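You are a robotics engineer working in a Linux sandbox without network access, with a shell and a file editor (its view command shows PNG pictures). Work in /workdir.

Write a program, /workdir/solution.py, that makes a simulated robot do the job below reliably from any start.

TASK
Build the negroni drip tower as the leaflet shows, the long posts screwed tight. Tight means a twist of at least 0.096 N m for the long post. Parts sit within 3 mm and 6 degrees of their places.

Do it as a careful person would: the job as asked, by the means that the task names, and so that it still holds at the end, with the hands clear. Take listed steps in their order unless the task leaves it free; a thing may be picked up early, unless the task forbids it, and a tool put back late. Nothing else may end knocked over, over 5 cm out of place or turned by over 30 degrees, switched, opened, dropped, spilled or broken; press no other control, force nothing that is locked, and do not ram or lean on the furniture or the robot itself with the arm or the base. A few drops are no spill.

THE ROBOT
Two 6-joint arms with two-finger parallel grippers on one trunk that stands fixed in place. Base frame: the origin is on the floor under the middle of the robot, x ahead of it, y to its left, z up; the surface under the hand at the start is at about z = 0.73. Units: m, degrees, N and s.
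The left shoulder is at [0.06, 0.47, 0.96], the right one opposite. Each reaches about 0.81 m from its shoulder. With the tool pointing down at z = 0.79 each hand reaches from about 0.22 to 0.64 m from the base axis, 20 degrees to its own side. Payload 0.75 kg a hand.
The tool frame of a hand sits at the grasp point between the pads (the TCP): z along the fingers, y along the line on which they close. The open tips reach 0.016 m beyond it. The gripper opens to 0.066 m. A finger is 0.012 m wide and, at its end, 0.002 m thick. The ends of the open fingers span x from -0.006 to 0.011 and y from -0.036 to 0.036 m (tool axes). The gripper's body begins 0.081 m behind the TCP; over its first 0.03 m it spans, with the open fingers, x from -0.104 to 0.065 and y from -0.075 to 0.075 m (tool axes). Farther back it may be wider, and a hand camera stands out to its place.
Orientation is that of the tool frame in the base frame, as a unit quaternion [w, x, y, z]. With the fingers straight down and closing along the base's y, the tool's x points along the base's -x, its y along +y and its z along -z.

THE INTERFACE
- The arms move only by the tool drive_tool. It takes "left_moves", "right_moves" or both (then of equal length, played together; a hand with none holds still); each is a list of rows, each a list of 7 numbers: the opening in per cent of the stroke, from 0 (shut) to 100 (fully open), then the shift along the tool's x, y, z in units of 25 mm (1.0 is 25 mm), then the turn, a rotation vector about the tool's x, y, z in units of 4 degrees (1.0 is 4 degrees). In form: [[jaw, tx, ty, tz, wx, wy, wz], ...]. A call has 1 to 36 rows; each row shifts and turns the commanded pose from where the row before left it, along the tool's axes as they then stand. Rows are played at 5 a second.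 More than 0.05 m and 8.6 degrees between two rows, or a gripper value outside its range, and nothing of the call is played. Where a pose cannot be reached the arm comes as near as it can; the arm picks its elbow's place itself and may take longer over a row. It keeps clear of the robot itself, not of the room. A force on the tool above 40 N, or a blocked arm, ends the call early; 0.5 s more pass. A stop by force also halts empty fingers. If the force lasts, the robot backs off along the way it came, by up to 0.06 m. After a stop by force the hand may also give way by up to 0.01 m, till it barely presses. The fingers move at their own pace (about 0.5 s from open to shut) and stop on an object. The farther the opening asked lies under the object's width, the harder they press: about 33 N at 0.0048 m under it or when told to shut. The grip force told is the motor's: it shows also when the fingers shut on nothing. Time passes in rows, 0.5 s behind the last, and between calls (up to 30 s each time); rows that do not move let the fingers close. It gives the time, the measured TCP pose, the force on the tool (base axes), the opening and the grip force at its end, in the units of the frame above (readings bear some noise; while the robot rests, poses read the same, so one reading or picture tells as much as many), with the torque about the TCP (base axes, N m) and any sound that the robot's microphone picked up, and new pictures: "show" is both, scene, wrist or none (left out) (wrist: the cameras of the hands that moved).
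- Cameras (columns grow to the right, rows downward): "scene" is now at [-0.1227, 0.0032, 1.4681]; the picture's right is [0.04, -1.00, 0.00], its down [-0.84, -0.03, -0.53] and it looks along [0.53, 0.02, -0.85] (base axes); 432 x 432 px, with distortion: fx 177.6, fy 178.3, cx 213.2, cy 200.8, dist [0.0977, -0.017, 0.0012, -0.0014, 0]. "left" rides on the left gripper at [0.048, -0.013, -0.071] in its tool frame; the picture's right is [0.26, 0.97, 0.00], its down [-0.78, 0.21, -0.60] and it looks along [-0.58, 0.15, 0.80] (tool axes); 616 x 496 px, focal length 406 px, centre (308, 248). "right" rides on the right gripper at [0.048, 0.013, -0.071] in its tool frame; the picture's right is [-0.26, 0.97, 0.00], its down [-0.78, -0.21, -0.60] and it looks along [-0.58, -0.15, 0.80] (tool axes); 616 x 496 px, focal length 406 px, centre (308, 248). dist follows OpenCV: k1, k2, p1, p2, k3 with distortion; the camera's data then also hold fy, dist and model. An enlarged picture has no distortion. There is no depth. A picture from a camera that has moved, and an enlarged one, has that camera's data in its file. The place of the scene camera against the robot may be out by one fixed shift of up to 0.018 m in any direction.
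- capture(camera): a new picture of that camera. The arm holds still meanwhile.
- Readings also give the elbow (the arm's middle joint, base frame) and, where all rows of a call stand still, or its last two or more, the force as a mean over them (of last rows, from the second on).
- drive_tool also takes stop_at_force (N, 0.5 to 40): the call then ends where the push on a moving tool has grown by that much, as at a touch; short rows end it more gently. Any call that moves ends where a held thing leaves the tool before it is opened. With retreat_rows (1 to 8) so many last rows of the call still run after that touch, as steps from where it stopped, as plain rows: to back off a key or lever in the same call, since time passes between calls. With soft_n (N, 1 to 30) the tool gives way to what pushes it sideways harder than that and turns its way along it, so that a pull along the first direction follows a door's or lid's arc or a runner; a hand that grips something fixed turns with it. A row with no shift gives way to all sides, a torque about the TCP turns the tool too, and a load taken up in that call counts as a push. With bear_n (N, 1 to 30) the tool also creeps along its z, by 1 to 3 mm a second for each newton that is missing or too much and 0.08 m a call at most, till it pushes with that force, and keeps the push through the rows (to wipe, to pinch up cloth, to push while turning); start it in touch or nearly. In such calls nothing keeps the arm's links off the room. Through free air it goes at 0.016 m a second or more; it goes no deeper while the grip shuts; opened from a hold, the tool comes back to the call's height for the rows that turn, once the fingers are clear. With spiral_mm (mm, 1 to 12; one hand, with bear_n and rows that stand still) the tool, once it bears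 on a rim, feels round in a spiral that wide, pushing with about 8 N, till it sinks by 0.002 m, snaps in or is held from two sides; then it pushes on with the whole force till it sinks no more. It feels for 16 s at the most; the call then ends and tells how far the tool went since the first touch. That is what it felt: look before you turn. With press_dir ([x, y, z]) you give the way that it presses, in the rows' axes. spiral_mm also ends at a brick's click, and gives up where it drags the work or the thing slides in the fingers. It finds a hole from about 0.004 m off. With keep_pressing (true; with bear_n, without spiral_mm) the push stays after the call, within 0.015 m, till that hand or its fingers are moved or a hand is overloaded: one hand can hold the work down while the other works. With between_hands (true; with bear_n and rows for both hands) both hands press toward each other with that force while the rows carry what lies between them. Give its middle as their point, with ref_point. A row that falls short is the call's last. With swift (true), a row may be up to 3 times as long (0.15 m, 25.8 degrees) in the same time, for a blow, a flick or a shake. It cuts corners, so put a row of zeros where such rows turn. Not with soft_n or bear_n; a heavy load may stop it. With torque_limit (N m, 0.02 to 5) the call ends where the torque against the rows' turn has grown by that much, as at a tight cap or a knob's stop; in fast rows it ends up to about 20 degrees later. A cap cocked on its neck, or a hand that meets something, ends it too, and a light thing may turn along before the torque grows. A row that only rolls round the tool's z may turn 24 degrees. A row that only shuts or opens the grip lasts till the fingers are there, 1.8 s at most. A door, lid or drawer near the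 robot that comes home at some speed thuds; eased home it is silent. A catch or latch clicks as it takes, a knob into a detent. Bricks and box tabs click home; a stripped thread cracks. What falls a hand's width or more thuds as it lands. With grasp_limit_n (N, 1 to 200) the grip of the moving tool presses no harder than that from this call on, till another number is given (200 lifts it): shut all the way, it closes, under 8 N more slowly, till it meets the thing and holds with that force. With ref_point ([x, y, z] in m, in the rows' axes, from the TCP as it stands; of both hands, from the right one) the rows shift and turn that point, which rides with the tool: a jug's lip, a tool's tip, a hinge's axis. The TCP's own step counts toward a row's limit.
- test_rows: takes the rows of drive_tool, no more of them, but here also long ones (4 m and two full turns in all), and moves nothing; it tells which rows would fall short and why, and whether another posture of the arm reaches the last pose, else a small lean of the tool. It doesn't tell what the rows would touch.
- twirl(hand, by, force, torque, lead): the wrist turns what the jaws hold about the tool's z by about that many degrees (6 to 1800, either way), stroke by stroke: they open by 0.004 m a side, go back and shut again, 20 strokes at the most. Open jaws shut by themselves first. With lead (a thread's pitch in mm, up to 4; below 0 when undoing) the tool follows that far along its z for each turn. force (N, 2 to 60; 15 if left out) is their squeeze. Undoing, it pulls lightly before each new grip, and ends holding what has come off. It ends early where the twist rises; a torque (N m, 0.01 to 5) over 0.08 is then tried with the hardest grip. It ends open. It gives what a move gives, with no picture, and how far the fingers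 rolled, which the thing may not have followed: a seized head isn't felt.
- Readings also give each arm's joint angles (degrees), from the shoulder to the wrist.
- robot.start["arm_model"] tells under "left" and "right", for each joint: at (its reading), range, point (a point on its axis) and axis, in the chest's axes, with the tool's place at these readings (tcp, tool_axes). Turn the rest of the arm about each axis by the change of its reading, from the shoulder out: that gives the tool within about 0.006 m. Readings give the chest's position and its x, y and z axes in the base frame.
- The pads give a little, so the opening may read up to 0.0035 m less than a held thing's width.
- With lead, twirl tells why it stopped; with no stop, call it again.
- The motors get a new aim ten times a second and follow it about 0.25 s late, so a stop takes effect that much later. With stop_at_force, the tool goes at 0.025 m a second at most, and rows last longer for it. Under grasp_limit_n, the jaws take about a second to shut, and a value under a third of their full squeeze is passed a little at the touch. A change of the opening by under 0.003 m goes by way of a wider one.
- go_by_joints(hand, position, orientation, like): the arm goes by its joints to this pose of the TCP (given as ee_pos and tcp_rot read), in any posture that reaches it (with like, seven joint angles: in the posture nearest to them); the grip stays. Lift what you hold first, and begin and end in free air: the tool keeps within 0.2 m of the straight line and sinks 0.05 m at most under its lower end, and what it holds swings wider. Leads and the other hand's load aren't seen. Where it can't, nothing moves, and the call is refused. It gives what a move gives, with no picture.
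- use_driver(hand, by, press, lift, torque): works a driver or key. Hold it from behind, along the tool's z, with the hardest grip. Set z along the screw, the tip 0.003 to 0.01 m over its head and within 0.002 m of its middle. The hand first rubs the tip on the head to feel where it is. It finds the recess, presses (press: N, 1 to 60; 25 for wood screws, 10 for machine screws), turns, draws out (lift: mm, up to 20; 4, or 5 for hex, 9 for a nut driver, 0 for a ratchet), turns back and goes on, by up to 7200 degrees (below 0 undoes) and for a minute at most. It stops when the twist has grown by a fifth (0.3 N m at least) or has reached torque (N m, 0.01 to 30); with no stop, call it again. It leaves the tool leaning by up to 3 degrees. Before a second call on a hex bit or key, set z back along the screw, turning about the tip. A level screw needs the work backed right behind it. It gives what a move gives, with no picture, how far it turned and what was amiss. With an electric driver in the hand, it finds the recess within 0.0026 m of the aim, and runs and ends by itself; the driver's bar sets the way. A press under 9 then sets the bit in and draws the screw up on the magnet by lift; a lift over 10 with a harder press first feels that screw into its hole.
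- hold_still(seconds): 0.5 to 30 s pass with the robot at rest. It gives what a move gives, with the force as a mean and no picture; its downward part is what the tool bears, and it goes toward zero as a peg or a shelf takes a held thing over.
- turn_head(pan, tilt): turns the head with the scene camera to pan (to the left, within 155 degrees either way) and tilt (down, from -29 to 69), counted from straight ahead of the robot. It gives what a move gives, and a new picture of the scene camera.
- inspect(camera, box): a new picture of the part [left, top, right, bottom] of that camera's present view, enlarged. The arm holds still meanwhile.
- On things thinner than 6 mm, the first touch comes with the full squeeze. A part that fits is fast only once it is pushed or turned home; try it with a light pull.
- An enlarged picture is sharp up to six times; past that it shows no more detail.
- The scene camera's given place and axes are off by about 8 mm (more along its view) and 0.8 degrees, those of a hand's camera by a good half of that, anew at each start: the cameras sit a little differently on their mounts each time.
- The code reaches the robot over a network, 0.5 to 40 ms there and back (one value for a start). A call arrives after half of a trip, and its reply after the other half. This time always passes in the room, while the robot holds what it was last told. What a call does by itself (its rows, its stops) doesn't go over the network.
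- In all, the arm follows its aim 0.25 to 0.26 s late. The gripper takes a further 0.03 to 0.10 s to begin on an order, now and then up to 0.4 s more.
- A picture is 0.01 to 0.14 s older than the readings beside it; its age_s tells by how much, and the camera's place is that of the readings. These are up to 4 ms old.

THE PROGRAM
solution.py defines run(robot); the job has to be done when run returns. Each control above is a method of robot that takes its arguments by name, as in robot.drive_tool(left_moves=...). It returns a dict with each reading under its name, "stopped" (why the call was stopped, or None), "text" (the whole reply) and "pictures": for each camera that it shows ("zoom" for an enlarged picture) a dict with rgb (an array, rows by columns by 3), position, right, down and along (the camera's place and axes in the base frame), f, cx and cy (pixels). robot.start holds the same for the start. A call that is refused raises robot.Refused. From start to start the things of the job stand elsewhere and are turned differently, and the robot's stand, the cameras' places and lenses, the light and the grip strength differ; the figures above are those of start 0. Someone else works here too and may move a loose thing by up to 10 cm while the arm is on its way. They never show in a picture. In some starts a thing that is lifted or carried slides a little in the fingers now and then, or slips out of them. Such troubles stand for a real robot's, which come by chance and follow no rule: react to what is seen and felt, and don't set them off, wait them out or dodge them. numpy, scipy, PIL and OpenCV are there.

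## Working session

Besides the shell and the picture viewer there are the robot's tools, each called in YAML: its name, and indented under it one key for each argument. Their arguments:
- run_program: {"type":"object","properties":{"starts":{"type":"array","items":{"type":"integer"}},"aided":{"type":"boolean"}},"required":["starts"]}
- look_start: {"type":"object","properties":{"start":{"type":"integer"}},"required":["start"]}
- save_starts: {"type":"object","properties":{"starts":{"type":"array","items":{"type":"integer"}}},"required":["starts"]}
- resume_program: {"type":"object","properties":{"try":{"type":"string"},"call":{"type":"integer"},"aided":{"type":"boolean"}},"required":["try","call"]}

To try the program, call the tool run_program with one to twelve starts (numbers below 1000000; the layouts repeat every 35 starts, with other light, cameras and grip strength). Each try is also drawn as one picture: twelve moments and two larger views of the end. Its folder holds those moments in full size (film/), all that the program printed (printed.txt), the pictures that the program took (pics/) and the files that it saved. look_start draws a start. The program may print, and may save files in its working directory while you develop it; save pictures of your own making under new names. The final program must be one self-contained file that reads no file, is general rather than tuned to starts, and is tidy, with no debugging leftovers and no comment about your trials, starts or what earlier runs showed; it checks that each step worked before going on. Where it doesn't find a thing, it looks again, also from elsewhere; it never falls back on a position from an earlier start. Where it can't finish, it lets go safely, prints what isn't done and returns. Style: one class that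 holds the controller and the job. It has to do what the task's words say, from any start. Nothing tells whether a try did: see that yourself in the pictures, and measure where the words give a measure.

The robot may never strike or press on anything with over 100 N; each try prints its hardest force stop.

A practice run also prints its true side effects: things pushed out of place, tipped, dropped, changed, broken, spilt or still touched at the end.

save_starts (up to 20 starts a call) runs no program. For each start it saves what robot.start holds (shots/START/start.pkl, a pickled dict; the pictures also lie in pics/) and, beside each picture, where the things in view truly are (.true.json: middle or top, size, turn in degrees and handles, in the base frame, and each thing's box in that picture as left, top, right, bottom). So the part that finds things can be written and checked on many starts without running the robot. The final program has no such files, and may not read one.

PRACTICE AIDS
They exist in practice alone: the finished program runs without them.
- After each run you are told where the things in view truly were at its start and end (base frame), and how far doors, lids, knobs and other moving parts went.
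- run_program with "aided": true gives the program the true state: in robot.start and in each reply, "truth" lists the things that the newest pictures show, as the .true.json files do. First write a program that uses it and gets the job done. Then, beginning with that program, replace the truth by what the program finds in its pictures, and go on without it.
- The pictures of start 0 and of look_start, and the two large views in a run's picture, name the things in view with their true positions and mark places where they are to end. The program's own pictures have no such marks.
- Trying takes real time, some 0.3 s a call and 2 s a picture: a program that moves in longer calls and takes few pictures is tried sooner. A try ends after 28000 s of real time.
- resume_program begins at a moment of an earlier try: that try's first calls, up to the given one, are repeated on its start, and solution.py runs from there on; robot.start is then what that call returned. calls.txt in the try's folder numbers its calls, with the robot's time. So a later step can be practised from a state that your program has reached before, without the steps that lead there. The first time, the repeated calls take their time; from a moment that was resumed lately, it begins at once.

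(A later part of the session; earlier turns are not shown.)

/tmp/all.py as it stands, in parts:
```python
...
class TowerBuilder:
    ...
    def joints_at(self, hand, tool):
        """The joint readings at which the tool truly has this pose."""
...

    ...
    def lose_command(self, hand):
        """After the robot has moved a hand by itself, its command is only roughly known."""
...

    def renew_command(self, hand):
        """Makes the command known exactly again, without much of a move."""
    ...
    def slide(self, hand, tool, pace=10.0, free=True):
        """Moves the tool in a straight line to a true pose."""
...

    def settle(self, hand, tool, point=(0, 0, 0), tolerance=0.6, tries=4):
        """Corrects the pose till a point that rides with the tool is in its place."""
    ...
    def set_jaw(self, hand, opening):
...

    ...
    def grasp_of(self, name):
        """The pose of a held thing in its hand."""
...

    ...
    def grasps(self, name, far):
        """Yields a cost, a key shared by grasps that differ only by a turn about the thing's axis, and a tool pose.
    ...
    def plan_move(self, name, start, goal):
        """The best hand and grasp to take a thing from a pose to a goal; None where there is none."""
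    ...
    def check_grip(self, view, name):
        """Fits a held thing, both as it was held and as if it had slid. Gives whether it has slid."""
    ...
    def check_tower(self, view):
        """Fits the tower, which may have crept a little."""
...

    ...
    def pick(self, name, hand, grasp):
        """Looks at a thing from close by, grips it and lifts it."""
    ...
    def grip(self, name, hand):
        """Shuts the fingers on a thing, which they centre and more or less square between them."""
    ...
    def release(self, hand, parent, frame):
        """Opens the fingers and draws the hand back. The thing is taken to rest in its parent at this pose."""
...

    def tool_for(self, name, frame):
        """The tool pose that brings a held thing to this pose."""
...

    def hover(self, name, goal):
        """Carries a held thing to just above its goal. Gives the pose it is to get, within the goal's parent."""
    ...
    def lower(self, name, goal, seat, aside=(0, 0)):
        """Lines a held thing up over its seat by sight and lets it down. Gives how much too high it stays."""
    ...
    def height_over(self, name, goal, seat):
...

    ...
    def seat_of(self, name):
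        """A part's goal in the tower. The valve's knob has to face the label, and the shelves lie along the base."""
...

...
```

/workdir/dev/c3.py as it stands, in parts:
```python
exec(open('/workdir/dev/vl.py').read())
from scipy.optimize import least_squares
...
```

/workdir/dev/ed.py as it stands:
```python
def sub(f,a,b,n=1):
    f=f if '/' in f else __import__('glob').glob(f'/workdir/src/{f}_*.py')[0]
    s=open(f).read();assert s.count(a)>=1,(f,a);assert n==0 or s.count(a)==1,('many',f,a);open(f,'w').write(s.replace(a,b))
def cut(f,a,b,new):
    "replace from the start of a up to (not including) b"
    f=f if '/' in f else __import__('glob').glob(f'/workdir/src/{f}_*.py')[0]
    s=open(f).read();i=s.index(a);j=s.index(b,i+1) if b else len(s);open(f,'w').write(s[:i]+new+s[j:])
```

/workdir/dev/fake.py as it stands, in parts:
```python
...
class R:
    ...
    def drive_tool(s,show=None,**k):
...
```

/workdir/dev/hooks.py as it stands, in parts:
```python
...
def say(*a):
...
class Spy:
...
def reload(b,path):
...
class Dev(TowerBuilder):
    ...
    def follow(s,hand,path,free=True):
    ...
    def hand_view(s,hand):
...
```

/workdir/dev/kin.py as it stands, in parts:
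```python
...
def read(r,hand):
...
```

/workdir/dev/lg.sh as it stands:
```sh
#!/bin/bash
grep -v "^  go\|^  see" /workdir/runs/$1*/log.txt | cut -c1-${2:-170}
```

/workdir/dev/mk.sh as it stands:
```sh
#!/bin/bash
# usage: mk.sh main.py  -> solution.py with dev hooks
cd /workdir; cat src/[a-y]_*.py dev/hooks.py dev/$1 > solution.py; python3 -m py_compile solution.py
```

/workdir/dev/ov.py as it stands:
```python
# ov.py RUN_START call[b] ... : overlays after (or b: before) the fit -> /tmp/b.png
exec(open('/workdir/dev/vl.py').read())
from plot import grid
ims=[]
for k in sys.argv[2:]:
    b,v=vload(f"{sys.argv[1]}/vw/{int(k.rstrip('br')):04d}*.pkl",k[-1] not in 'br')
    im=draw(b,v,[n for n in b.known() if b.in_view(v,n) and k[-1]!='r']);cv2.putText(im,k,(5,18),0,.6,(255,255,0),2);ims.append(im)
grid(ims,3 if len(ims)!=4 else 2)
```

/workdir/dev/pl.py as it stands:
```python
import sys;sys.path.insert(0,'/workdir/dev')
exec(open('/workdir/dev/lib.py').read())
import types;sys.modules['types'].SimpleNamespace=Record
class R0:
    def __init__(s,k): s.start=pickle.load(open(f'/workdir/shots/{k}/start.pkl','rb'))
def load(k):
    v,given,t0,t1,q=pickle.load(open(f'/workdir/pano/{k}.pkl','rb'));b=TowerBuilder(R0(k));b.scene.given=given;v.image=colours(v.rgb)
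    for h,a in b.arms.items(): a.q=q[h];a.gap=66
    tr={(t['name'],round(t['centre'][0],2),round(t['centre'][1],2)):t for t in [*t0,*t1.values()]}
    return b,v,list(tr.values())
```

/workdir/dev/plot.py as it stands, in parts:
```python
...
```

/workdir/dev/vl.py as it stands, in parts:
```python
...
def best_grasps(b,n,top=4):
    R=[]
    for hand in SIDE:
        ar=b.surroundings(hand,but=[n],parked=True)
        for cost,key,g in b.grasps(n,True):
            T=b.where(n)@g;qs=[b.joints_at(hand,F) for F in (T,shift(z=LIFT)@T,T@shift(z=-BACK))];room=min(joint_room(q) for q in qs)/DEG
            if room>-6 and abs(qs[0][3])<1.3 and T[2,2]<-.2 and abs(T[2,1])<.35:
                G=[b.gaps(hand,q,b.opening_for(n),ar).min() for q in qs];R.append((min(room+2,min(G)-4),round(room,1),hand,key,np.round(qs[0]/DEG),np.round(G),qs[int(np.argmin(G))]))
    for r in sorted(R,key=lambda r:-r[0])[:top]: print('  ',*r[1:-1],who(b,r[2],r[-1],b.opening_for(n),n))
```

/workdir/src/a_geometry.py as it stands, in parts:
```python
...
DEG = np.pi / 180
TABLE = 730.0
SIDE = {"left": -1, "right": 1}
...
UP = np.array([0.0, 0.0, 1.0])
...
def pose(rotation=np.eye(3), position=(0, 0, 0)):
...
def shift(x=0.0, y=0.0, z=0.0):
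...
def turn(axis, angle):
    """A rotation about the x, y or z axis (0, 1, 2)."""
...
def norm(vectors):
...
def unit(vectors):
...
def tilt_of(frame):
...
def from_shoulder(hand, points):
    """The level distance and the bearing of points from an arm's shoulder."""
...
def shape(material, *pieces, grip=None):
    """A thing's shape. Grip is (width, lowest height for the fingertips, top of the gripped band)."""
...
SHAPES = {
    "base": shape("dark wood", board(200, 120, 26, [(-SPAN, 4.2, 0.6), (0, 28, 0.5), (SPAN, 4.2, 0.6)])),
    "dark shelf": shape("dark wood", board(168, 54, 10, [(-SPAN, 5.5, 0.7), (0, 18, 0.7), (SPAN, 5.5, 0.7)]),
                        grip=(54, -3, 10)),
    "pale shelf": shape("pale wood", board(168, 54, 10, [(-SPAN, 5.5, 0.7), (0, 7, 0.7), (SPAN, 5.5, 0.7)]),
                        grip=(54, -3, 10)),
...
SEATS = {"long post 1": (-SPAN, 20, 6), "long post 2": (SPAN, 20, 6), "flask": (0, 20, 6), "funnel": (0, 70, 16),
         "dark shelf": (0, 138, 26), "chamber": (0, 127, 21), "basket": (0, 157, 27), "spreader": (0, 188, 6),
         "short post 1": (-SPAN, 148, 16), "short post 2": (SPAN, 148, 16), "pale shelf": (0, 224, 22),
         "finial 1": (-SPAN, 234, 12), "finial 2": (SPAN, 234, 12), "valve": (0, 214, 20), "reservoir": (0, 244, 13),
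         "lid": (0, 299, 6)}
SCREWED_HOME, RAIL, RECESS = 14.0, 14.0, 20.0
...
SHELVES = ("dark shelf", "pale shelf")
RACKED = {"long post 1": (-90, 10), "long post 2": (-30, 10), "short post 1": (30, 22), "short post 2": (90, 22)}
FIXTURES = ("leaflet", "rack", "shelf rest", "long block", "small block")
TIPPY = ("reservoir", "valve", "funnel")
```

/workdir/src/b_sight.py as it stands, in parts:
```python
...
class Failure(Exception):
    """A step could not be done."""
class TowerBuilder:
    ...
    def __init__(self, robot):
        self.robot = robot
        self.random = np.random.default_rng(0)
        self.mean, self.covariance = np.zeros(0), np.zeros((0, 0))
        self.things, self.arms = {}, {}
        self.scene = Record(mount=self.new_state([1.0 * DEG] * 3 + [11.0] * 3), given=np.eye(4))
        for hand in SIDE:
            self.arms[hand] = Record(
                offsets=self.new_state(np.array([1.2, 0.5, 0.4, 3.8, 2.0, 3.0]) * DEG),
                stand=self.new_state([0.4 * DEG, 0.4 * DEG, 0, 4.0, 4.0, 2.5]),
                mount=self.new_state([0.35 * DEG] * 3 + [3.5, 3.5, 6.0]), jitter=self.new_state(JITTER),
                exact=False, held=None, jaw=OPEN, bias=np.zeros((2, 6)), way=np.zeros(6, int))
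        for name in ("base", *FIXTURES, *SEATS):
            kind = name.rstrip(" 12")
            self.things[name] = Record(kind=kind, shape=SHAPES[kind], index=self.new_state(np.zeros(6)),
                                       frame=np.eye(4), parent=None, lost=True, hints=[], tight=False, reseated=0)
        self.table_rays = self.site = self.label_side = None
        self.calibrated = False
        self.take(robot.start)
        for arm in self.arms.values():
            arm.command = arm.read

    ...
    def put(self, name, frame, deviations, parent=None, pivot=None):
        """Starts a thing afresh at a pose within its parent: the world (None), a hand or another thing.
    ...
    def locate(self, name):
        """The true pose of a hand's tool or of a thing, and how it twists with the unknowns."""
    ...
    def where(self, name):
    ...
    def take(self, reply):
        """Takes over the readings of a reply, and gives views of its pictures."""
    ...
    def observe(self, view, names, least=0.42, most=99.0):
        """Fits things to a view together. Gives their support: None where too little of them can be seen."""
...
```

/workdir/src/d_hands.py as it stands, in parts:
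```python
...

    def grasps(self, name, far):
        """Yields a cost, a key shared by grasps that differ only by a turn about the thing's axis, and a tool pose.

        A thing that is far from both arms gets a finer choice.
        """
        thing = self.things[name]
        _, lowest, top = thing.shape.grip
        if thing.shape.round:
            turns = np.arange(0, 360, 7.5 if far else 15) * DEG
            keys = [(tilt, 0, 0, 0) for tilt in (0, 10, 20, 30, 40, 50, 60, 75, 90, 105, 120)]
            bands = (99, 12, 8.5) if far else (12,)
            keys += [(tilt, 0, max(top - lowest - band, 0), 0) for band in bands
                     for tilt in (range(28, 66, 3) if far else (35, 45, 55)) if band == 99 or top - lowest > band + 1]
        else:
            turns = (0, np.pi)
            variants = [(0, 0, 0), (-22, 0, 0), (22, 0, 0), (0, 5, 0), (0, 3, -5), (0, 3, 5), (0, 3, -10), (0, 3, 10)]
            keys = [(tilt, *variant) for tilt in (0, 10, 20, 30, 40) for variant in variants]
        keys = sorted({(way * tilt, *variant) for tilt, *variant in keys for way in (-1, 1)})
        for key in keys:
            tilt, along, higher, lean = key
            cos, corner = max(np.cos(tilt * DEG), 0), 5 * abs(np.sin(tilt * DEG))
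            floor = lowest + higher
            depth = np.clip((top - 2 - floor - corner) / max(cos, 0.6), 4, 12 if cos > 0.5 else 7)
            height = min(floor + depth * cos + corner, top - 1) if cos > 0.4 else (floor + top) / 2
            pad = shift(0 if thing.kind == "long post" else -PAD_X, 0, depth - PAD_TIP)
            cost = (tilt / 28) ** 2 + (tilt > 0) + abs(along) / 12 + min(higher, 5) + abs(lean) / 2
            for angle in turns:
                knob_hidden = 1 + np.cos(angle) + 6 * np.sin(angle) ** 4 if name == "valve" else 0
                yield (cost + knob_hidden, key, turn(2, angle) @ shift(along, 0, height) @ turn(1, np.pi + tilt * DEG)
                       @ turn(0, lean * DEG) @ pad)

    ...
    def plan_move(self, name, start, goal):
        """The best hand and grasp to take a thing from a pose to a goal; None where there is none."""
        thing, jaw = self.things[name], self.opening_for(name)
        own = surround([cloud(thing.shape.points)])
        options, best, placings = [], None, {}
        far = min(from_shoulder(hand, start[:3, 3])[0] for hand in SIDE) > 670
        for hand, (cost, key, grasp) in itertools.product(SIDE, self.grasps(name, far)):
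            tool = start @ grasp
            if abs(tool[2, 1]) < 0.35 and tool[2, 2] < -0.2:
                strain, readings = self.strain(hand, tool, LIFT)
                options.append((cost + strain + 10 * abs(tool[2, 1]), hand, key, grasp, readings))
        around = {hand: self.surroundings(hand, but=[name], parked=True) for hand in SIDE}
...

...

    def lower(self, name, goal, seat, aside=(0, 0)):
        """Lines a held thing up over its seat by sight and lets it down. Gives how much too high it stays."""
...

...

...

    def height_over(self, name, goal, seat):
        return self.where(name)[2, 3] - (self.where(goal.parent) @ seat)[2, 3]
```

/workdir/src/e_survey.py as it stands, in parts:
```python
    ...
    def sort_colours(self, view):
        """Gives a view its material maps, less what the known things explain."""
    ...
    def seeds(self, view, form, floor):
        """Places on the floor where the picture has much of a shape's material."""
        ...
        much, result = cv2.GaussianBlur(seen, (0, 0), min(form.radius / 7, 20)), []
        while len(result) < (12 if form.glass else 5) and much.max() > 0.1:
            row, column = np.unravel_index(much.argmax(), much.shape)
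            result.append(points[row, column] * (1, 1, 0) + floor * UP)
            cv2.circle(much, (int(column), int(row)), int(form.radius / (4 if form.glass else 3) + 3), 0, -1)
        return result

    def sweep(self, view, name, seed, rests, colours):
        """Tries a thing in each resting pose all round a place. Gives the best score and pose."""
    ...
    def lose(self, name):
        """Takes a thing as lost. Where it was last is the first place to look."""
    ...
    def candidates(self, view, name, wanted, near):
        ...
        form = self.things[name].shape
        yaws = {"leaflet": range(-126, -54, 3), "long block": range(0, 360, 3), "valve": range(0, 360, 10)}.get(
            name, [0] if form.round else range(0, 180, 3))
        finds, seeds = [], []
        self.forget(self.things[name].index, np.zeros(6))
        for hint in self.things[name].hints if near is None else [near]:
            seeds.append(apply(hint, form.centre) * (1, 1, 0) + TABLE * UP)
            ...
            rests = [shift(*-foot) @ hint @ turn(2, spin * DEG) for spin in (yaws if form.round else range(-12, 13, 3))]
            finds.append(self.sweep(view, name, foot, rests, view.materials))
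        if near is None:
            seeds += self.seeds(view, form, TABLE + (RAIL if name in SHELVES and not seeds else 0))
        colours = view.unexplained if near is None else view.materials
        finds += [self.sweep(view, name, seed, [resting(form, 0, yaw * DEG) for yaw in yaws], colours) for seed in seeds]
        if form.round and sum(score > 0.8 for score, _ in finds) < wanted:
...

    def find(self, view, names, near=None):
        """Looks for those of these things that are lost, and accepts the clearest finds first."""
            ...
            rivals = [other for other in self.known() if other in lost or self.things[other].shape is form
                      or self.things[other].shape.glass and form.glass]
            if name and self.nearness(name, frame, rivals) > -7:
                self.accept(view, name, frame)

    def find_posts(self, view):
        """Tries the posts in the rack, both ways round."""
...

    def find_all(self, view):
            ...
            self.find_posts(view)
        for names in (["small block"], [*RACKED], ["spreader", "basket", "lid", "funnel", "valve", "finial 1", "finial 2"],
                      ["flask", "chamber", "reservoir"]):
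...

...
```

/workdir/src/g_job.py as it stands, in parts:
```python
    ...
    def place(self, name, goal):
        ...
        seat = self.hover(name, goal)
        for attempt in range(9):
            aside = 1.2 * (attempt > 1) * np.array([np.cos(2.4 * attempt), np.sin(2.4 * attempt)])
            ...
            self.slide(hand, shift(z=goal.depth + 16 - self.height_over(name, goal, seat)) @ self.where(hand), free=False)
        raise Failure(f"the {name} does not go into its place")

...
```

```bash
cd /workdir; cut -c1-170 runs/025_start0/log.txt | tail -42; ls runs/025_start0/vw
```

```text
  go 569 l 5 q [ 17  52  64   8  34 -10] err [-1.49  0.16 -0.81] 0.17 F [-11.9   3.    3.2] gap 35.6
  go 570 l 1 q [ 17  52  64   8  34 -10] err [ 0.01  0.86 -1.51] 0.39 F [-12.5   4.5   1.9] gap 35.6
  go 571 l 1 q [ 17  52  64   8  34 -10] err [ 0.22  0.16 -1.41] 0.31 F [14.1 -4.  -3.9] gap 35.6
  go 573 l 6 q [17 49 63  7 38 -9] err [-0.93 -0.19 -3.77] 0.23 F [ 1.2  0.4 -6.8] gap 19.6
  held left tilt 30 gap 19.6
  see 574 left shortpost2:0.96/0.3
  go 576 l 41 q [ 59  -1 117 -16  36  33] err [-0.62 -0.77 -1.59] 0.24 F [ 4.3 -6.4 -0.6] gap 19.6
  see 577 left shortpost2:0.98/0.1
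  see 577 left darkshelf:0.82/1.1 chamber:0.80/1.1 basket:0.70/1.1 spreader:0.75/1.0 shortpost1:0.79/1.2
TIP wrist 577 x 1.12 y 0.58 z 36.30 lean -0.2 0.0 sd 0.50 0.26 0.28 lp [65.97  0.1  14.12]
  go 578 l 2 q [ 59   0 118 -17  35  34] err [-1.22 -2.13  0.56] 0.46 F [ 1.2 -1.3  2.9] gap 19.6
  see 579 left shortpost2:0.96/0.0
  see 579 left darkshelf:0.80/0.5 chamber:0.75/0.5 basket:0.72/0.5 spreader:0.79/0.5 shortpost1:0.84/0.6
TIP wrist 579 x -0.27 y 2.12 z 29.35 lean 0.1 -0.3 sd 0.45 0.25 0.25 lp [65.97  0.11 14.13]
  go 580 l 2 q [ 59   1 119 -18  33  35] err [-0.33 -0.69  0.16] 0.17 F [ 0.5 -1.2  2.2] gap 19.6
  go 581 l 1 q [ 59   1 119 -18  33  35] err [ 0.38 -0.2   0.07] 0.31 F [ 0.9 -1.   2.3] gap 19.6
TIP before 581 x -0.56 y -0.18 z 21.11 lean 0.1 0.2 sd 0.46 0.26 0.26 lp [65.97  0.11 14.13]
  see 582 scene base:0.89/1.5 longpost1:0.89/1.5 longpost2:0.80/1.5 flask:0.40/1.5 funnel:0.83/1.4 darkshelf:0.99/1.4 chamber:0.39/1.3 basket:0.84/1.3 spreader:0.95/1.4 s
TIP scene 582 x -1.27 y 0.11 z 20.82 lean 0.0 0.2 sd 0.42 0.23 0.25 lp [66.05  0.08 14.1 ]
  go 584 r 43 q [ 82  15  92 -41  48  -8] err [-2.22  0.09 -1.22] 0.27 F [-1.3 -8.1 -0.8] gap 62.4
  see 585 right shortpost2:0.71/0.3 base:0.89/0.6 longpost2:0.84/0.6 funnel:0.66/0.5 darkshelf:0.90/0.5 chamber:0.42/0.5 basket:0.71/0.4 spreader:0.97/0.5
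TIP other 2.59 585 x -0.35 y -0.85 z 18.55 lean 0.2 0.3 sd 0.21 0.23 0.19 lp [65.99  0.1  14.14]
  go 586 r 10 q [ 75  10  98 -17  38   0] err [ 2.89  0.56 -0.54] 0.35 F [ 1.9 11.1  0.6] gap 62.4
  see 587 right shortpost2:0.73/0.1 longpost2:0.94/0.1 darkshelf:0.91/0.1 chamber:0.43/0.1 basket:0.73/0.1 spreader:0.95/0.1 shortpost1:0.74/0.4
TIP other 2.54 587 x -0.36 y -1.01 z 18.22 lean 0.2 0.4 sd 0.17 0.23 0.18 lp [65.98  0.11 14.14]
  go 589 r 41 q [ -5 -21 114   0  87   0] err [-0.55  1.62 -0.78] 0.25 F [6.4 0.  2. ] gap 62.4
  see 590 left shortpost2:0.98/0.0
  see 590 left darkshelf:0.75/0.2 chamber:0.74/0.2 basket:0.76/0.2
  go 591 l 3 q [ 59   0 118 -17  35  34] err [ 0.05 -0.08 -2.04] 0.29 F [ 0.9 -0.9 -7. ] gap 19.6
  see 592 left shortpost2:0.99/0.0
  see 592 left darkshelf:0.81/0.1 chamber:0.74/0.1 basket:0.69/0.1 shortpost1:0.72/0.1
  go 593 l 1 q [ 59   0 119 -17  34  35] err [-0.43  0.38 -0.22] 0.36 F [ 0.4 -1.3  3. ] gap 19.6
  go 594 l 1 q [ 59   1 119 -17  34  35] err [-0.28  0.44 -1.01] 0.23 F [-3.1  5.6 -1.4] gap 19.6
  go 595 l 1 q [ 59   1 119 -18  33  35] err [ 0.39 -0.48  0.49] 0.29 F [-2.3  6.  -0.7] gap 19.6
  go 596 l 1 q [ 59   1 119 -18  33  35] err [-0.03 -0.5  -0.51] 0.54 F [ 1.2 -0.3  3.2] gap 19.6
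  go 597 l 1 q [ 59   1 119 -18  33  35] err [-0.34 -0.11 -0.71] 0.27 F [-2.8  6.3 -2.1] gap 19.6
  go 598 l 3 q [ 59   2 120 -19  32  36] err [ 1.46 -1.34  3.89] 0.60 F [-1.9  1.1  8.6] gap 19.6
  see 599 left shortpost2:0.79/0.0
  see 599 left shortpost2:0.99/2.2
  slid 599 short post 2 [0.1 0.1 41.0 y30 t145.1]
  lower 599 short post 2 13.9
TIP lowered 599 x -0.20 y -0.02 z 13.87 lean -3.7 0.3 sd 0.74 0.30 0.36 lp [65.99  0.11 14.14]
0567.pkl
0574.pkl
0577.pkl
0579.pkl
0582.pkl
0585.pkl
0587.pkl
0590.pkl
0592.pkl
0599.pkl
after0567.pkl
after0574.pkl
after0577.pkl
after0579.pkl
after0582.pkl
after0585.pkl
after0587.pkl
after0590.pkl
after0592.pkl
```

```bash
cd /workdir && OMP_NUM_THREADS=1 python3 dev/ov.py 025_start0 582 585 587 582r 585r 587r
```

```text
(no output)
```

View /tmp/b.png

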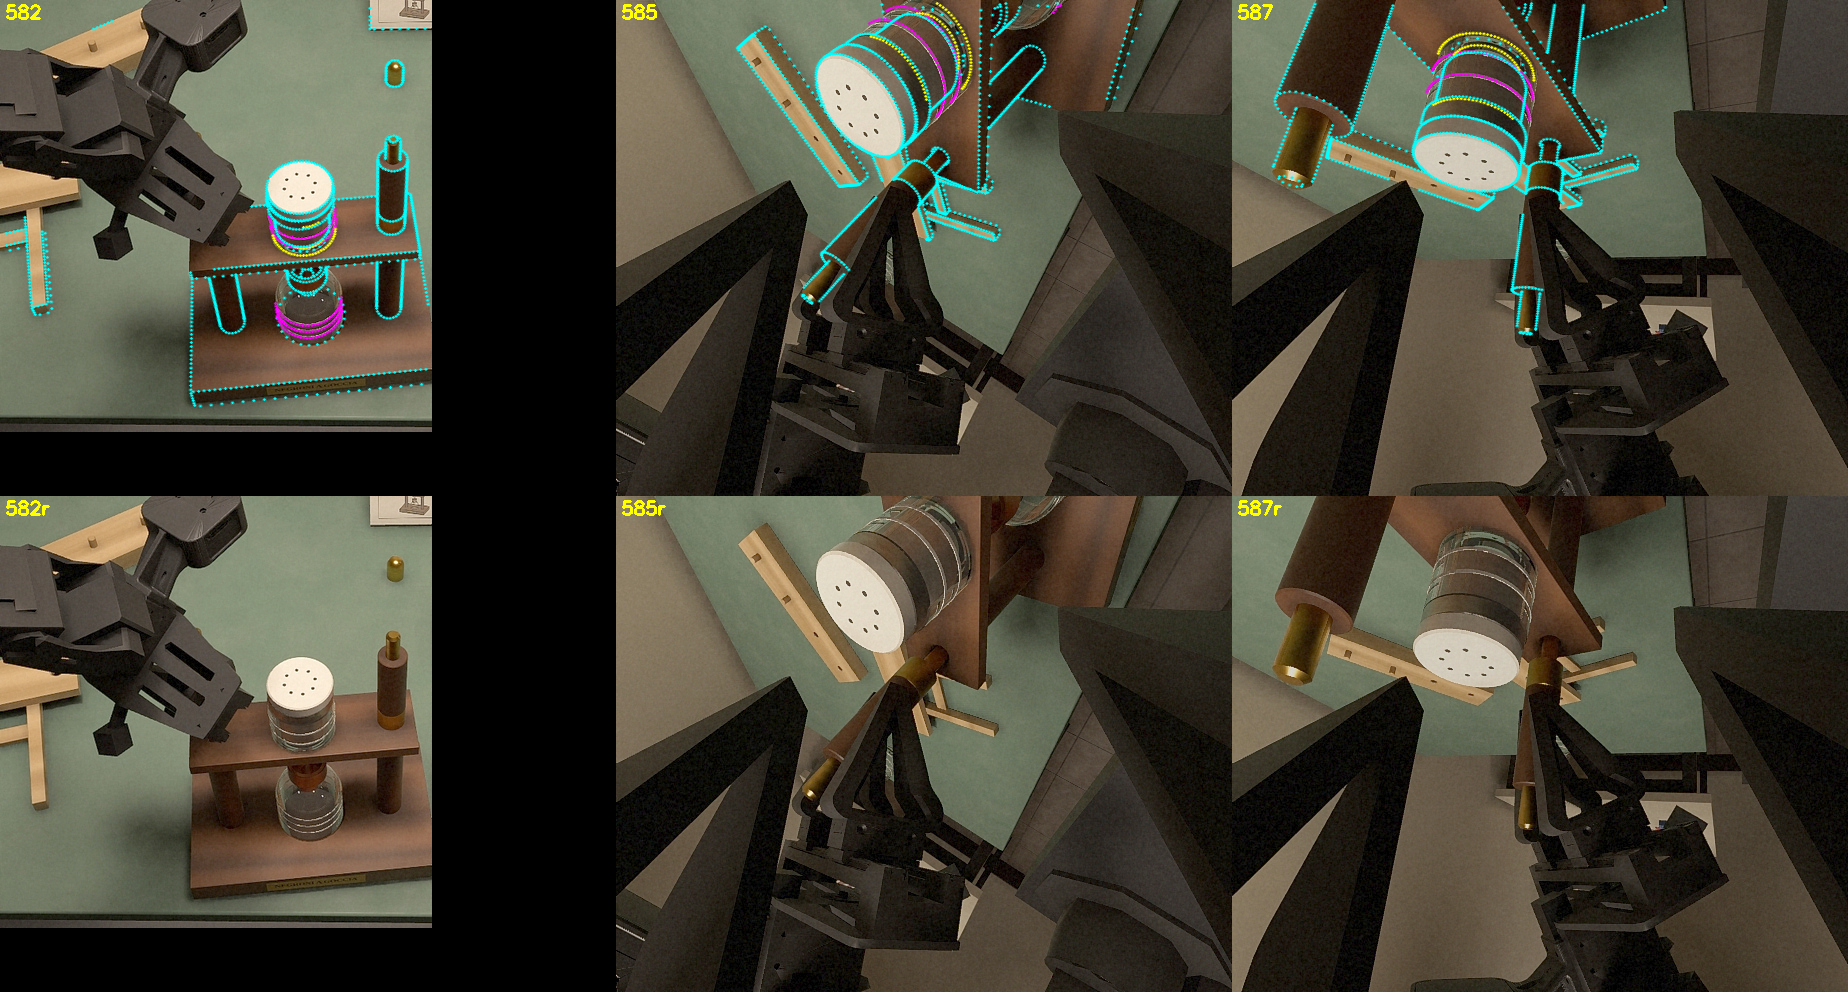

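```bash
cd /workdir && cat > dev/x12.py <<'E'
def run(robot):
    b=Dev(Spy(robot));reload(b,'024_start0/st/0564_install.pkl');t0=time.time()
    n='short post 2';goal=b.seat_of(n);plan=b.plan_move(n,b.where(n),goal);hand=plan.hand;arm=b.arms[hand]
    def tip(tag):
        seat=b.where('base')@shift(SEATS[n][0],0,SEATS[n][1]);T,ch=b.locate(n);tool=b.where(hand)
        x=unit(tool[:3,0]*(1,1,0));y=np.cross(UP,x);d=T[:3,3]-seat[:3,3]
        say('TIP',tag,b.robot.n,'x %.2f y %.2f z %.2f'%(d@x,d@y,d[2]),'lean %.1f %.1f'%(T[:3,2]@x/DEG,T[:3,2]@y/DEG),'tilt %.0f'%(180-tilt_of(b.grasp_of(n))/DEG),arm.force)
        return d[2]
    try:
        b.pick(n,hand,plan.grasp);seat=b.hover(n,goal)
        tool=lambda h,a=0,o=(0,0): b.tool_for(n,shift(*o,h)@b.where('base')@seat@turn(2,a*DEG))
        def look(tag):
            b.check_grip(b.hand_view(hand),n);return tip(tag)
        def align():
            for h in (13,7):
                v=b.hand_view(hand);b.check_grip(v,n);b.check_tower(v);b.slide(hand,tool(16+h),pace=5)
            for h in (5,4,3.5,3):
                b.follow(hand,[b.joints_at(hand,tool(16+h))])
                if norm((b.where(n)[:3,3]-(b.where('base')@seat)[:3,3])[:2])<.6: break
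            tip('aligned')
        def path(P): b.follow(hand,[b.joints_at(hand,T) for T in P],free=False)
        def plain(): path([tool(h) for h in (16,13,10)])
        def twist(): path([tool(h,a) for h,a in zip(np.linspace(17,9,13),[0,4,8,4,0,-4,-8,-4,0,4,8,4,0])])
        def fast(): path([tool(4)])
        def circle(): path([tool(h,0,1.2*np.array([np.cos(k*np.pi/3),np.sin(k*np.pi/3)])) for k,h in enumerate(np.linspace(16,10,18))]+[tool(10)])
        def spiral():
            d=-b.where(hand)[2,:3];rep=b.robot.drive_tool(**{hand+'_moves':[[0,0,0,0,0,0,0]]*3},bear_n=8,spiral_mm=3,press_dir=d.tolist());b.take(rep);say(rep['stopped'],[l for l in rep['text'].split('\n') if not l.startswith(('left_','right_','chest','head'))]);b.lose_command(hand);b.renew_command(hand)
        def pivot():
            plain();z=look('jam')
            if z>11:
                o=(b.where(n)[:3,3]-(b.where('base')@seat)[:3,3])[:2]
                path([tool(z,0,o)]);z=look('pivoted');path([tool(h,0,o) for h in (z-1.5,z-3,z-4.5)])
        for f in (twist,pivot,circle,fast,spiral,twist,pivot,circle,fast,spiral,twist,plain):
            align();f();z=look('RESULT '+f.__name__)
            if z<12:
                path([tool(h) for h in np.arange(z-3,-4,-3)]);z=look('home')
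            if z<3:
                b.put(n,seat,[.3*DEG,.3*DEG,0,.3,.3,.3],'base');arm.held=None;b.set_jaw(hand,35);T=b.where(n)@plan.grasp
                b.slide(hand,T,pace=4);b.settle(hand,T);b.grip(n,hand);z=0
            b.slide(hand,shift(z=34-z)@b.where(hand),pace=5,free=False)
    except Exception: say(traceback.format_exc());print(traceback.format_exc()[-400:])
E
dev/mk.sh x12.py
```

```text
(no output)
```

resume_program:
  try: "024_start0"
  call: 564
  aided: true

```text
start 0: the program ran to its end; ended at 1439 s after 199 calls; force stops 0; side effects: tower short1 is still touched; picture: runs/026_start0/film.png
truly, at the start (base frame, m): tower base middle [0.473, 0.101, 0.743], turned -85.0 degrees; short post middle [0.631, 0.309, 0.801], turned -54.0 degrees; short post middle [0.666, 0.26, 0.801], turned -54.0 degrees; finial middle [0.61, -0.011, 0.743], turned -127.0 degrees; dark shelf middle [0.347, 0.346, 0.749], turned -74.0 degrees; pale shelf middle [0.443, 0.374, 0.749], turned -74.0 degrees; flask middle [0.365, -0.161, 0.763], turned -113.0 degrees; copper funnel middle [0.337, 0.087, 0.746], turned 45.0 degrees; infusion chamber middle [0.458, -0.154, 0.758], turned -106.0 degrees; peel basket middle [0.343, -0.08, 0.748], turned 8.0 degrees; drip spreader middle [0.593, 0.09, 0.738], turned -141.0 degrees; drip valve middle [0.317, -0.379, 0.751], turned 86.0 degrees; reservoir middle [0.61, 0.1, 0.775], turned -167.0 degrees; reservoir lid middle [0.469, -0.413, 0.743], turned 72.0 degrees; long post middle [0.562, 0.406, 0.815], turned 126.0 degrees; long post middle [0.597, 0.358, 0.815], turned 126.0 degrees
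truly, at the end (base frame, m): tower base middle [0.311, 0.062, 0.743], turned -84.0 degrees; short post middle [0.318, -0.004, 0.927], turned -116.0 degrees; short post middle [0.307, 0.125, 0.958], turned -74.0 degrees; dark shelf middle [0.311, 0.062, 0.873], turned -84.0 degrees; pale shelf middle [0.443, 0.374, 0.749], turned -74.0 degrees; flask middle [0.311, 0.062, 0.783], turned -65.0 degrees; copper funnel middle [0.311, 0.062, 0.816], turned 66.0 degrees; infusion chamber middle [0.311, 0.062, 0.886], turned -91.0 degrees; peel basket middle [0.311, 0.061, 0.905], turned -92.0 degrees; drip spreader middle [0.311, 0.061, 0.925], turned -166.0 degrees; drip valve middle [0.317, -0.379, 0.751], turned 86.0 degrees; reservoir middle [0.482, 0.584, 0.76], turned -16.0 degrees; reservoir lid middle [0.469, -0.413, 0.743], turned 72.0 degrees; long post middle [0.318, -0.004, 0.819], turned 68.0 degrees; long post middle [0.304, 0.127, 0.819], turned 79.0 degrees; shelf rest middle [0.395, 0.36, 0.737], turned -74.0 degrees
```

```bash
cd /workdir; dev/lg.sh 026_start0 260 | grep -v slid
```

```text
  held left tilt 30 gap 19.6
TIP aligned 582 x -0.44 y -0.03 z 20.65 lean 0.1 0.2 tilt 31 [ 0.  -1.4  2.9]
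TIP RESULT twist 584 x 1.22 y -0.35 z 8.50 lean -3.6 0.4 tilt 35 [ 3.  -5.3 -0.3]
TIP home 586 x 0.08 y -0.54 z 0.90 lean -1.8 0.0 tilt 37 [-4.9  4.9 13. ]
TIP aligned 601 x 0.12 y -1.19 z 18.35 lean -0.2 -0.0 tilt 32 [-0.6  0.4  0.6]
TIP jam 603 x 1.99 y -0.37 z 11.63 lean -4.3 0.6 tilt 36 [ 0.7 -1.4  3.5]
TIP pivoted 605 x 1.77 y -0.26 z 11.94 lean 0.0 -0.1 tilt 36 [ 4.4 -7.9 -1.5]
TIP RESULT pivot 607 x 1.10 y -0.50 z 9.12 lean 0.2 0.0 tilt 36 [-0.5 -0.9  3.2]
TIP home 609 x 0.62 y -0.48 z 1.29 lean -2.2 0.2 tilt 39 [-4.8  3.7 10.7]
TIP aligned 623 x -0.02 y -0.20 z 18.95 lean 0.2 0.1 tilt 31 [0.3 0.8 0.9]
TIP RESULT circle 625 x 1.55 y -1.03 z 12.97 lean -2.5 -0.0 tilt 34 [ 2.9 -6.3 -0.3]
TIP aligned 631 x 0.35 y -0.21 z 20.60 lean -0.1 0.0 tilt 34 [-0.5 -0.5  3.1]
TIP RESULT fast 633 x 1.52 y -1.00 z 5.78 lean -6.6 0.4 tilt 40 [0.6 0.2 4.6]
TIP home 635 x 1.88 y -0.94 z 4.08 lean -8.9 -0.3 tilt 50 [-4.2  2.2  9.9]
TIP aligned 644 x -1.46 y -0.13 z 20.02 lean 0.4 -0.5 tilt 46 [-1.7  1.   2.4]
  CALL 645 drive_tool | stopped in row 3 (left hand): it sank and bears again, or is held from two sides; the commanded pose is now the measured one | left joints allow a turn about the tool's z of: [280.0, -70.0] | the left tool went since the first touch: [-
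stopped in row 3 (left hand): it sank and bears again, or is held from two sides; the commanded pose is now the measured one ['time_s: 1294.2', "left joints allow a turn about the tool's z of: [280.0, -70.0]", 'the left tool went since the first touch: [-0.004
TIP RESULT spiral 647 x 1.89 y -0.92 z 2.95 lean 1.7 -1.1 tilt 46 [-1.3  2.6 -1.8]
TIP home 649 x 1.99 y -0.96 z 1.84 lean -5.1 -0.3 tilt 51 [-5.9  8.1  5.2]
TIP aligned 663 x -0.27 y 0.03 z 19.99 lean 0.1 0.3 tilt 32 [ 1.6 -0.9  3.9]
TIP RESULT twist 665 x -0.48 y -1.19 z 9.52 lean 0.2 0.1 tilt 32 [ 4.6 -6.3 -1.7]
TIP home 667 x -1.89 y -1.03 z 1.06 lean 0.3 -0.1 tilt 32 [-3.3  3.3 13.9]
TIP aligned 680 x 0.12 y -0.52 z 20.08 lean -0.1 -0.0 tilt 31 [0.6 0.3 1.5]
TIP jam 682 x 0.17 y -0.19 z 14.44 lean -3.2 0.1 tilt 35 [0.5 1.4 9.2]
TIP pivoted 684 x 0.56 y -0.77 z 13.29 lean -0.9 -0.1 tilt 36 [ 4.4 -6.6 -2.9]
TIP RESULT pivot 686 x 0.70 y -0.84 z 9.18 lean -0.4 0.0 tilt 36 [0.  0.2 4.3]
TIP home 688 x 0.54 y -0.77 z 1.04 lean -2.0 0.0 tilt 38 [-4.5  6.3 12.5]
TIP aligned 701 x -0.25 y -0.49 z 21.54 lean 0.0 -0.2 tilt 31 [ 0.7 -0.7  3.5]
TIP RESULT circle 703 x 1.89 y -0.80 z 12.96 lean -4.4 -0.2 tilt 35 [ 3.2 -3.2 -1.9]
TIP aligned 712 x 0.00 y -1.38 z 18.29 lean -0.2 -0.0 tilt 35 [-0.6  1.6  0.4]
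TIP RESULT fast 714 x 1.72 y -0.74 z 5.74 lean -3.5 0.1 tilt 38 [-0.1  0.5  4.1]
TIP home 716 x 1.12 y -1.00 z 1.52 lean -3.1 0.3 tilt 42 [-3.9  4.7 11.8]
TIP aligned 729 x 0.03 y 0.11 z 21.19 lean 0.1 -0.2 tilt 31 [ 1.3 -1.6  2.9]
  CALL 730 drive_tool | stopped in row 3 (left hand): it sank and bears again, or is held from two sides; the commanded pose is now the measured one | left joints allow a turn about the tool's z of: [210.0, -130.0] | the left tool went since the first touch: [
stopped in row 3 (left hand): it sank and bears again, or is held from two sides; the commanded pose is now the measured one ['time_s: 1398.8', "left joints allow a turn about the tool's z of: [210.0, -130.0]", 'the left tool went since the first touch: [0.000
TIP RESULT spiral 732 x 1.39 y -1.14 z 2.69 lean -5.5 0.8 tilt 37 [0.2 1.2 3.6]
TIP home 734 x 1.80 y -0.81 z 1.67 lean -3.9 0.6 tilt 42 [-1.5  3.3  8.1]
TIP aligned 746 x -0.10 y 0.46 z 21.53 lean 0.1 -0.2 tilt 32 [ 0.4 -0.9  2.9]
TIP RESULT twist 748 x 1.48 y -0.97 z 10.59 lean -2.8 0.1 tilt 34 [ 2.8 -4.8 -0.3]
TIP home 750 x 1.22 y -0.84 z 1.28 lean -3.3 0.1 tilt 38 [-3.3  6.9 12.4]
TIP aligned 760 x 0.14 y -0.19 z 18.58 lean -0.2 0.2 tilt 32 [ 0.  -0.2  2. ]
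TIP RESULT plain 762 x -0.18 y -0.82 z 14.66 lean -3.1 0.1 tilt 35 [-1.  -0.3  8.1]
```

```bash
cd /workdir && cat > /tmp/e.py <<'E'
exec(open('/workdir/dev/ed.py').read())
# --- full rack
sub('a','''RACKED = {"long post 1": (-90, 10), "long post 2": (-30, 10), "short post 1": (30, 22), "short post 2": (90, 22)}
''','''RACKED = {"long post 1": (-90, 10), "long post 2": (-30, 10), "short post 1": (30, 22), "short post 2": (90, 22)}
SHAPES["full rack"] = shape("pale wood", *SHAPES["rack"].pieces, *(
    Record(**vars(SHAPES[name[:-2]].pieces[0]) | {"frame": shift(x, 0, z)}) for name, (x, z) in RACKED.items()))
''')
sub('b','''            kind = name.rstrip(" 12")
''','''            kind = "full rack" if name == "rack" else name.rstrip(" 12")
''')
cut('e','    def find_posts(self, view):','        for names in (["small block"]','''    def unload_rack(self, view):
        """From here on the rack and its four posts count as things of their own."""
        rack = self.things["rack"]
        rack.kind, rack.shape = "rack", SHAPES["rack"]
        for name, (x, z) in RACKED.items():
            self.put(name, self.where("rack") @ shift(x, 0, z), [0.3 * DEG, 0.3 * DEG, 0, 2, 2, 0.2])
        for name, support in self.observe(view, [*RACKED, "rack"], least=0.5).items():
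            if name in RACKED and support is not None and support < 0.5:
                self.lose(name)
        self.sort_colours(view)

    def find_all(self, view):
        """Looks for everything that is lost in one view, from the large things to the small."""
        for names in (["leaflet"], ["base", *SHELVES, "long block"], ["rack"]):
            self.find(view, names)
        if self.things["rack"].kind == "full rack" and not self.things["rack"].lost:
            self.unload_rack(view)
''')
sub('e','''        yaws = {"leaflet": range(-126, -54, 3), "long block": range(0, 360, 3), "valve": range(0, 360, 10)}.get(
            name, [0] if form.round else range(0, 180, 3))''','''        yaws = {"leaflet": range(-126, -54, 3), "long block": range(0, 360, 3), "rack": range(0, 360, 3),
                "valve": range(0, 360, 10)}.get(name, [0] if form.round else range(0, 180, 3))''')
sub('e','''        while len(result) < (12 if form.glass else 5) and much.max() > 0.1:''','''        while len(result) < (12 if form.glass else 6) and much.max() > 0.1:''')
sub('e','''int(form.radius / (4 if form.glass else 3) + 3), 0, -1)''','''int(form.radius / (3 if form.round and not form.glass else 4) + 3), 0, -1)''')
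# --- colours count less close by
sub('e','''        finds, seeds = [], []
''','''        finds, seeds = [], []
        colours = {form.material: np.maximum(view.materials[form.material], 0.0 if near is None else 0.5)}
''')
sub('e','''            finds.append(self.sweep(view, name, foot, rests, view.materials))
        if near is None:
            seeds += self.seeds(view, form, TABLE + (RAIL if name in SHELVES and not seeds else 0))
        colours = view.unexplained if near is None else view.materials
''','''            finds.append(self.sweep(view, name, foot, rests, colours))
        if near is None:
            seeds += self.seeds(view, form, TABLE + (RAIL if name in SHELVES and not seeds else 0))
            colours = view.unexplained
''')
sub('e','''                      or self.things[other].shape.glass and form.glass]''','''                      or self.things[other].shape.glass and form.glass
                      or self.things[other].shape.round and self.things[other].parent is None]''')
# --- grasps for lying things
cut('d','    def grasps(self, name, far):','            keys = [(tilt, 0, 0, 0) for tilt in (0, 10','''    def grasps(self, name, start):
        """Yields a cost, a key shared by grasps that differ only by a turn about the thing's axis, and a tool pose.

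        A thing that is far from both arms gets a finer choice, and under a lying one the fingertips stay off the table.
        """
        thing, lying = self.things[name], tilt_of(start) > 15 * DEG
        width, lowest, top = thing.shape.grip
        far = min(from_shoulder(hand, start[:3, 3])[0] for hand in SIDE) > 670
        if thing.shape.round:
            turns = np.arange(0, 360, 7.5 if far else 15) * DEG + lying * np.arctan2(start[2, 1], start[2, 0])
''')
sub('d','''            height = min(floor + depth * cos''','''            if lying:
                depth = min(depth, max(4.0, (width / 2 - 3 - 5.5 * cos) / max(corner / 5, 0.1)))
            height = min(floor + depth * cos''')
sub('d','''        far = min(from_shoulder(hand, start[:3, 3])[0] for hand in SIDE) > 670
        for hand, (cost, key, grasp) in itertools.product(SIDE, self.grasps(name, far)):''','''        for hand, (cost, key, grasp) in itertools.product(SIDE, self.grasps(name, start)):''')
sub('/workdir/dev/vl.py','b.grasps(n,True)','b.grasps(n,b.where(n))')
# --- lowering
cut('d','    def lower(self, name, goal, seat','    def height_over(','''    def lower(self, name, goal, seat, aside, swing):
        """Lines a held thing up over its seat by sight and lets it down. Gives how much too high it stays.

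        While it enters, it is swung to and fro about its axis, so that it slides down the chamfers.
        """
        hand = self.things[name].parent

        def tool(height, angle=0.0):
            return self.tool_for(name, shift(*aside, height) @ self.where(goal.parent) @ seat @ turn(2, angle))

        for height in (13, 7) if goal.parent else (13,):
            view = self.hand_view(hand)
            slid = self.check_grip(view, name)
            if goal.parent:
                self.check_tower(view)
            if slid:
                self.slide(hand, tool(goal.depth + 18), pace=5)
            self.slide(hand, tool(goal.depth + height), pace=5)
        for height in (5, 4, 3.5, 3) if goal.parent else ():
            if height < 5 and norm(self.offset(name, goal, seat)[:2] - aside) < 0.6:
                break
            self.follow(hand, [self.joints_at(hand, tool(goal.depth + height))])
        height = self.offset(name, goal, seat)[2]
        for _ in range(5):
            entering = height > goal.depth - 5 and goal.parent
            end = max(goal.depth - 7, -3) if entering else -3
            rows = 16 if entering and swing else int((height - end) / 3) + 1
            path = [tool(height + (end - height) * k / rows, bool(entering) * swing * np.sin(k * np.pi / 4))
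                    for k in range(1, rows + 1)]
            self.follow(hand, [self.joints_at(hand, frame) for frame in path], free=False)
            self.check_grip(self.hand_view(hand), name)
            last, (*aside, height) = height, self.offset(name, goal, seat)
            if height < 1.8 or height > last - 1 or not goal.parent:
                break
        return height

''')
cut('d','    def height_over(',None,'''    def offset(self, name, goal, seat):
        return (self.where(name) - self.where(goal.parent) @ seat)[:3, 3]
''')
cut('g','        for attempt in range(9):','        raise Failure(f"the {name} does not go','''        for attempt in range(7):
            aside = 1.6 * (attempt > 1) * np.array([np.cos(2.4 * attempt), np.sin(2.4 * attempt)])
            swing = (8 if self.things[name].shape.round else 0.8) * DEG * (attempt > 0 or name not in ON_VALVE)
            height = self.lower(name, goal, seat, aside, swing)
            if height < (3 if goal.parent else 4):
                if not goal.parent:
                    seat[:2, 3] = self.where(name)[:2, 3]
                self.release(hand, goal.parent, seat)
                return self.hand_view(hand)
            self.slide(hand, shift(z=goal.depth + 16 - height) @ self.where(hand), free=False)
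''')
sub('a','TIPPY = ("reservoir", "valve", "funnel")','TIPPY, ON_VALVE = ("reservoir", "valve", "funnel"), ("reservoir", "lid")')
sub('a','"valve": (0, 214, 20), "reservoir": (0, 244, 13),\n         "lid": (0, 299, 6)','"valve": (0, 215, 19), "reservoir": (0, 244, 13),\n         "lid": (0, 297.5, 7)')
E
python3 /tmp/e.py; python3 dev/lint.py; cat > dev/s6.py <<'E'
# offline panorama check on the old panoramas
exec(open('/workdir/dev/s2.py').read())
E
(OMP_NUM_THREADS=1 python3 dev/s2.py 0 1 2 3 4 5 6 7 8 9 > /tmp/o1 2>&1 &) ; OMP_NUM_THREADS=1 python3 dev/s2.py 10 11 12 13 14 15 16 17 18 19 2>&1 | cut -c1-200; sleep 20; cut -c1-200 /tmp/o1
```

```text
undefined set()
no attr set() unused methods {'scene_view'}
unused top set() lines 2069 long 2
10 36s LOST [] BAD ['chamber:6mm t1/0'] low {}
11 28s LOST [] BAD ['valve:5mm t0/0', 'reservoir:6mm t4/4'] low {}
12 35s LOST [] BAD ['valve:6mm t0/0'] low {}
13 37s LOST [] BAD ['valve:6mm t0/0'] low {}
14 37s LOST [] BAD ['valve:5mm t0/0'] low {}
15 36s LOST ['shelf rest', 'dark shelf'] BAD ['valve:4mm t0/0', 'reservoir:7mm t53/53'] low {}
16 36s LOST [] BAD ['valve:6mm t0/0'] low {}
17 34s LOST [] BAD ['valve:4mm t0/0'] low {}
18 36s LOST [] BAD ['valve:5mm t0/0'] low {}
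19 38s LOST [] BAD ['valve:5mm t0/0'] low {}
0 36s LOST [] BAD ['valve:5mm t0/0', 'reservoir:10mm t0/0'] low {}
1 27s LOST [] BAD ['valve:5mm t0/0'] low {}
2 36s LOST [] BAD ['valve:4mm t0/0', 'reservoir:11mm t0/0'] low {}
3 36s LOST [] BAD ['valve:5mm t0/0', 'reservoir:5mm t4/4'] low {}
4 38s LOST [] BAD ['valve:5mm t0/0'] low {}
5 36s LOST [] BAD ['valve:5mm t0/0'] low {}
6 34s LOST [] BAD ['valve:5mm t0/0'] low {}
7 32s LOST [] BAD ['valve:5mm t0/0'] low {}
8 37s LOST [] BAD ['valve:5mm t0/0'] low {}
9 40s LOST [] BAD ['finial 1:39mm t0/0', 'valve:8mm t66/61', 'reservoir:10mm t57/54'] low {}
```

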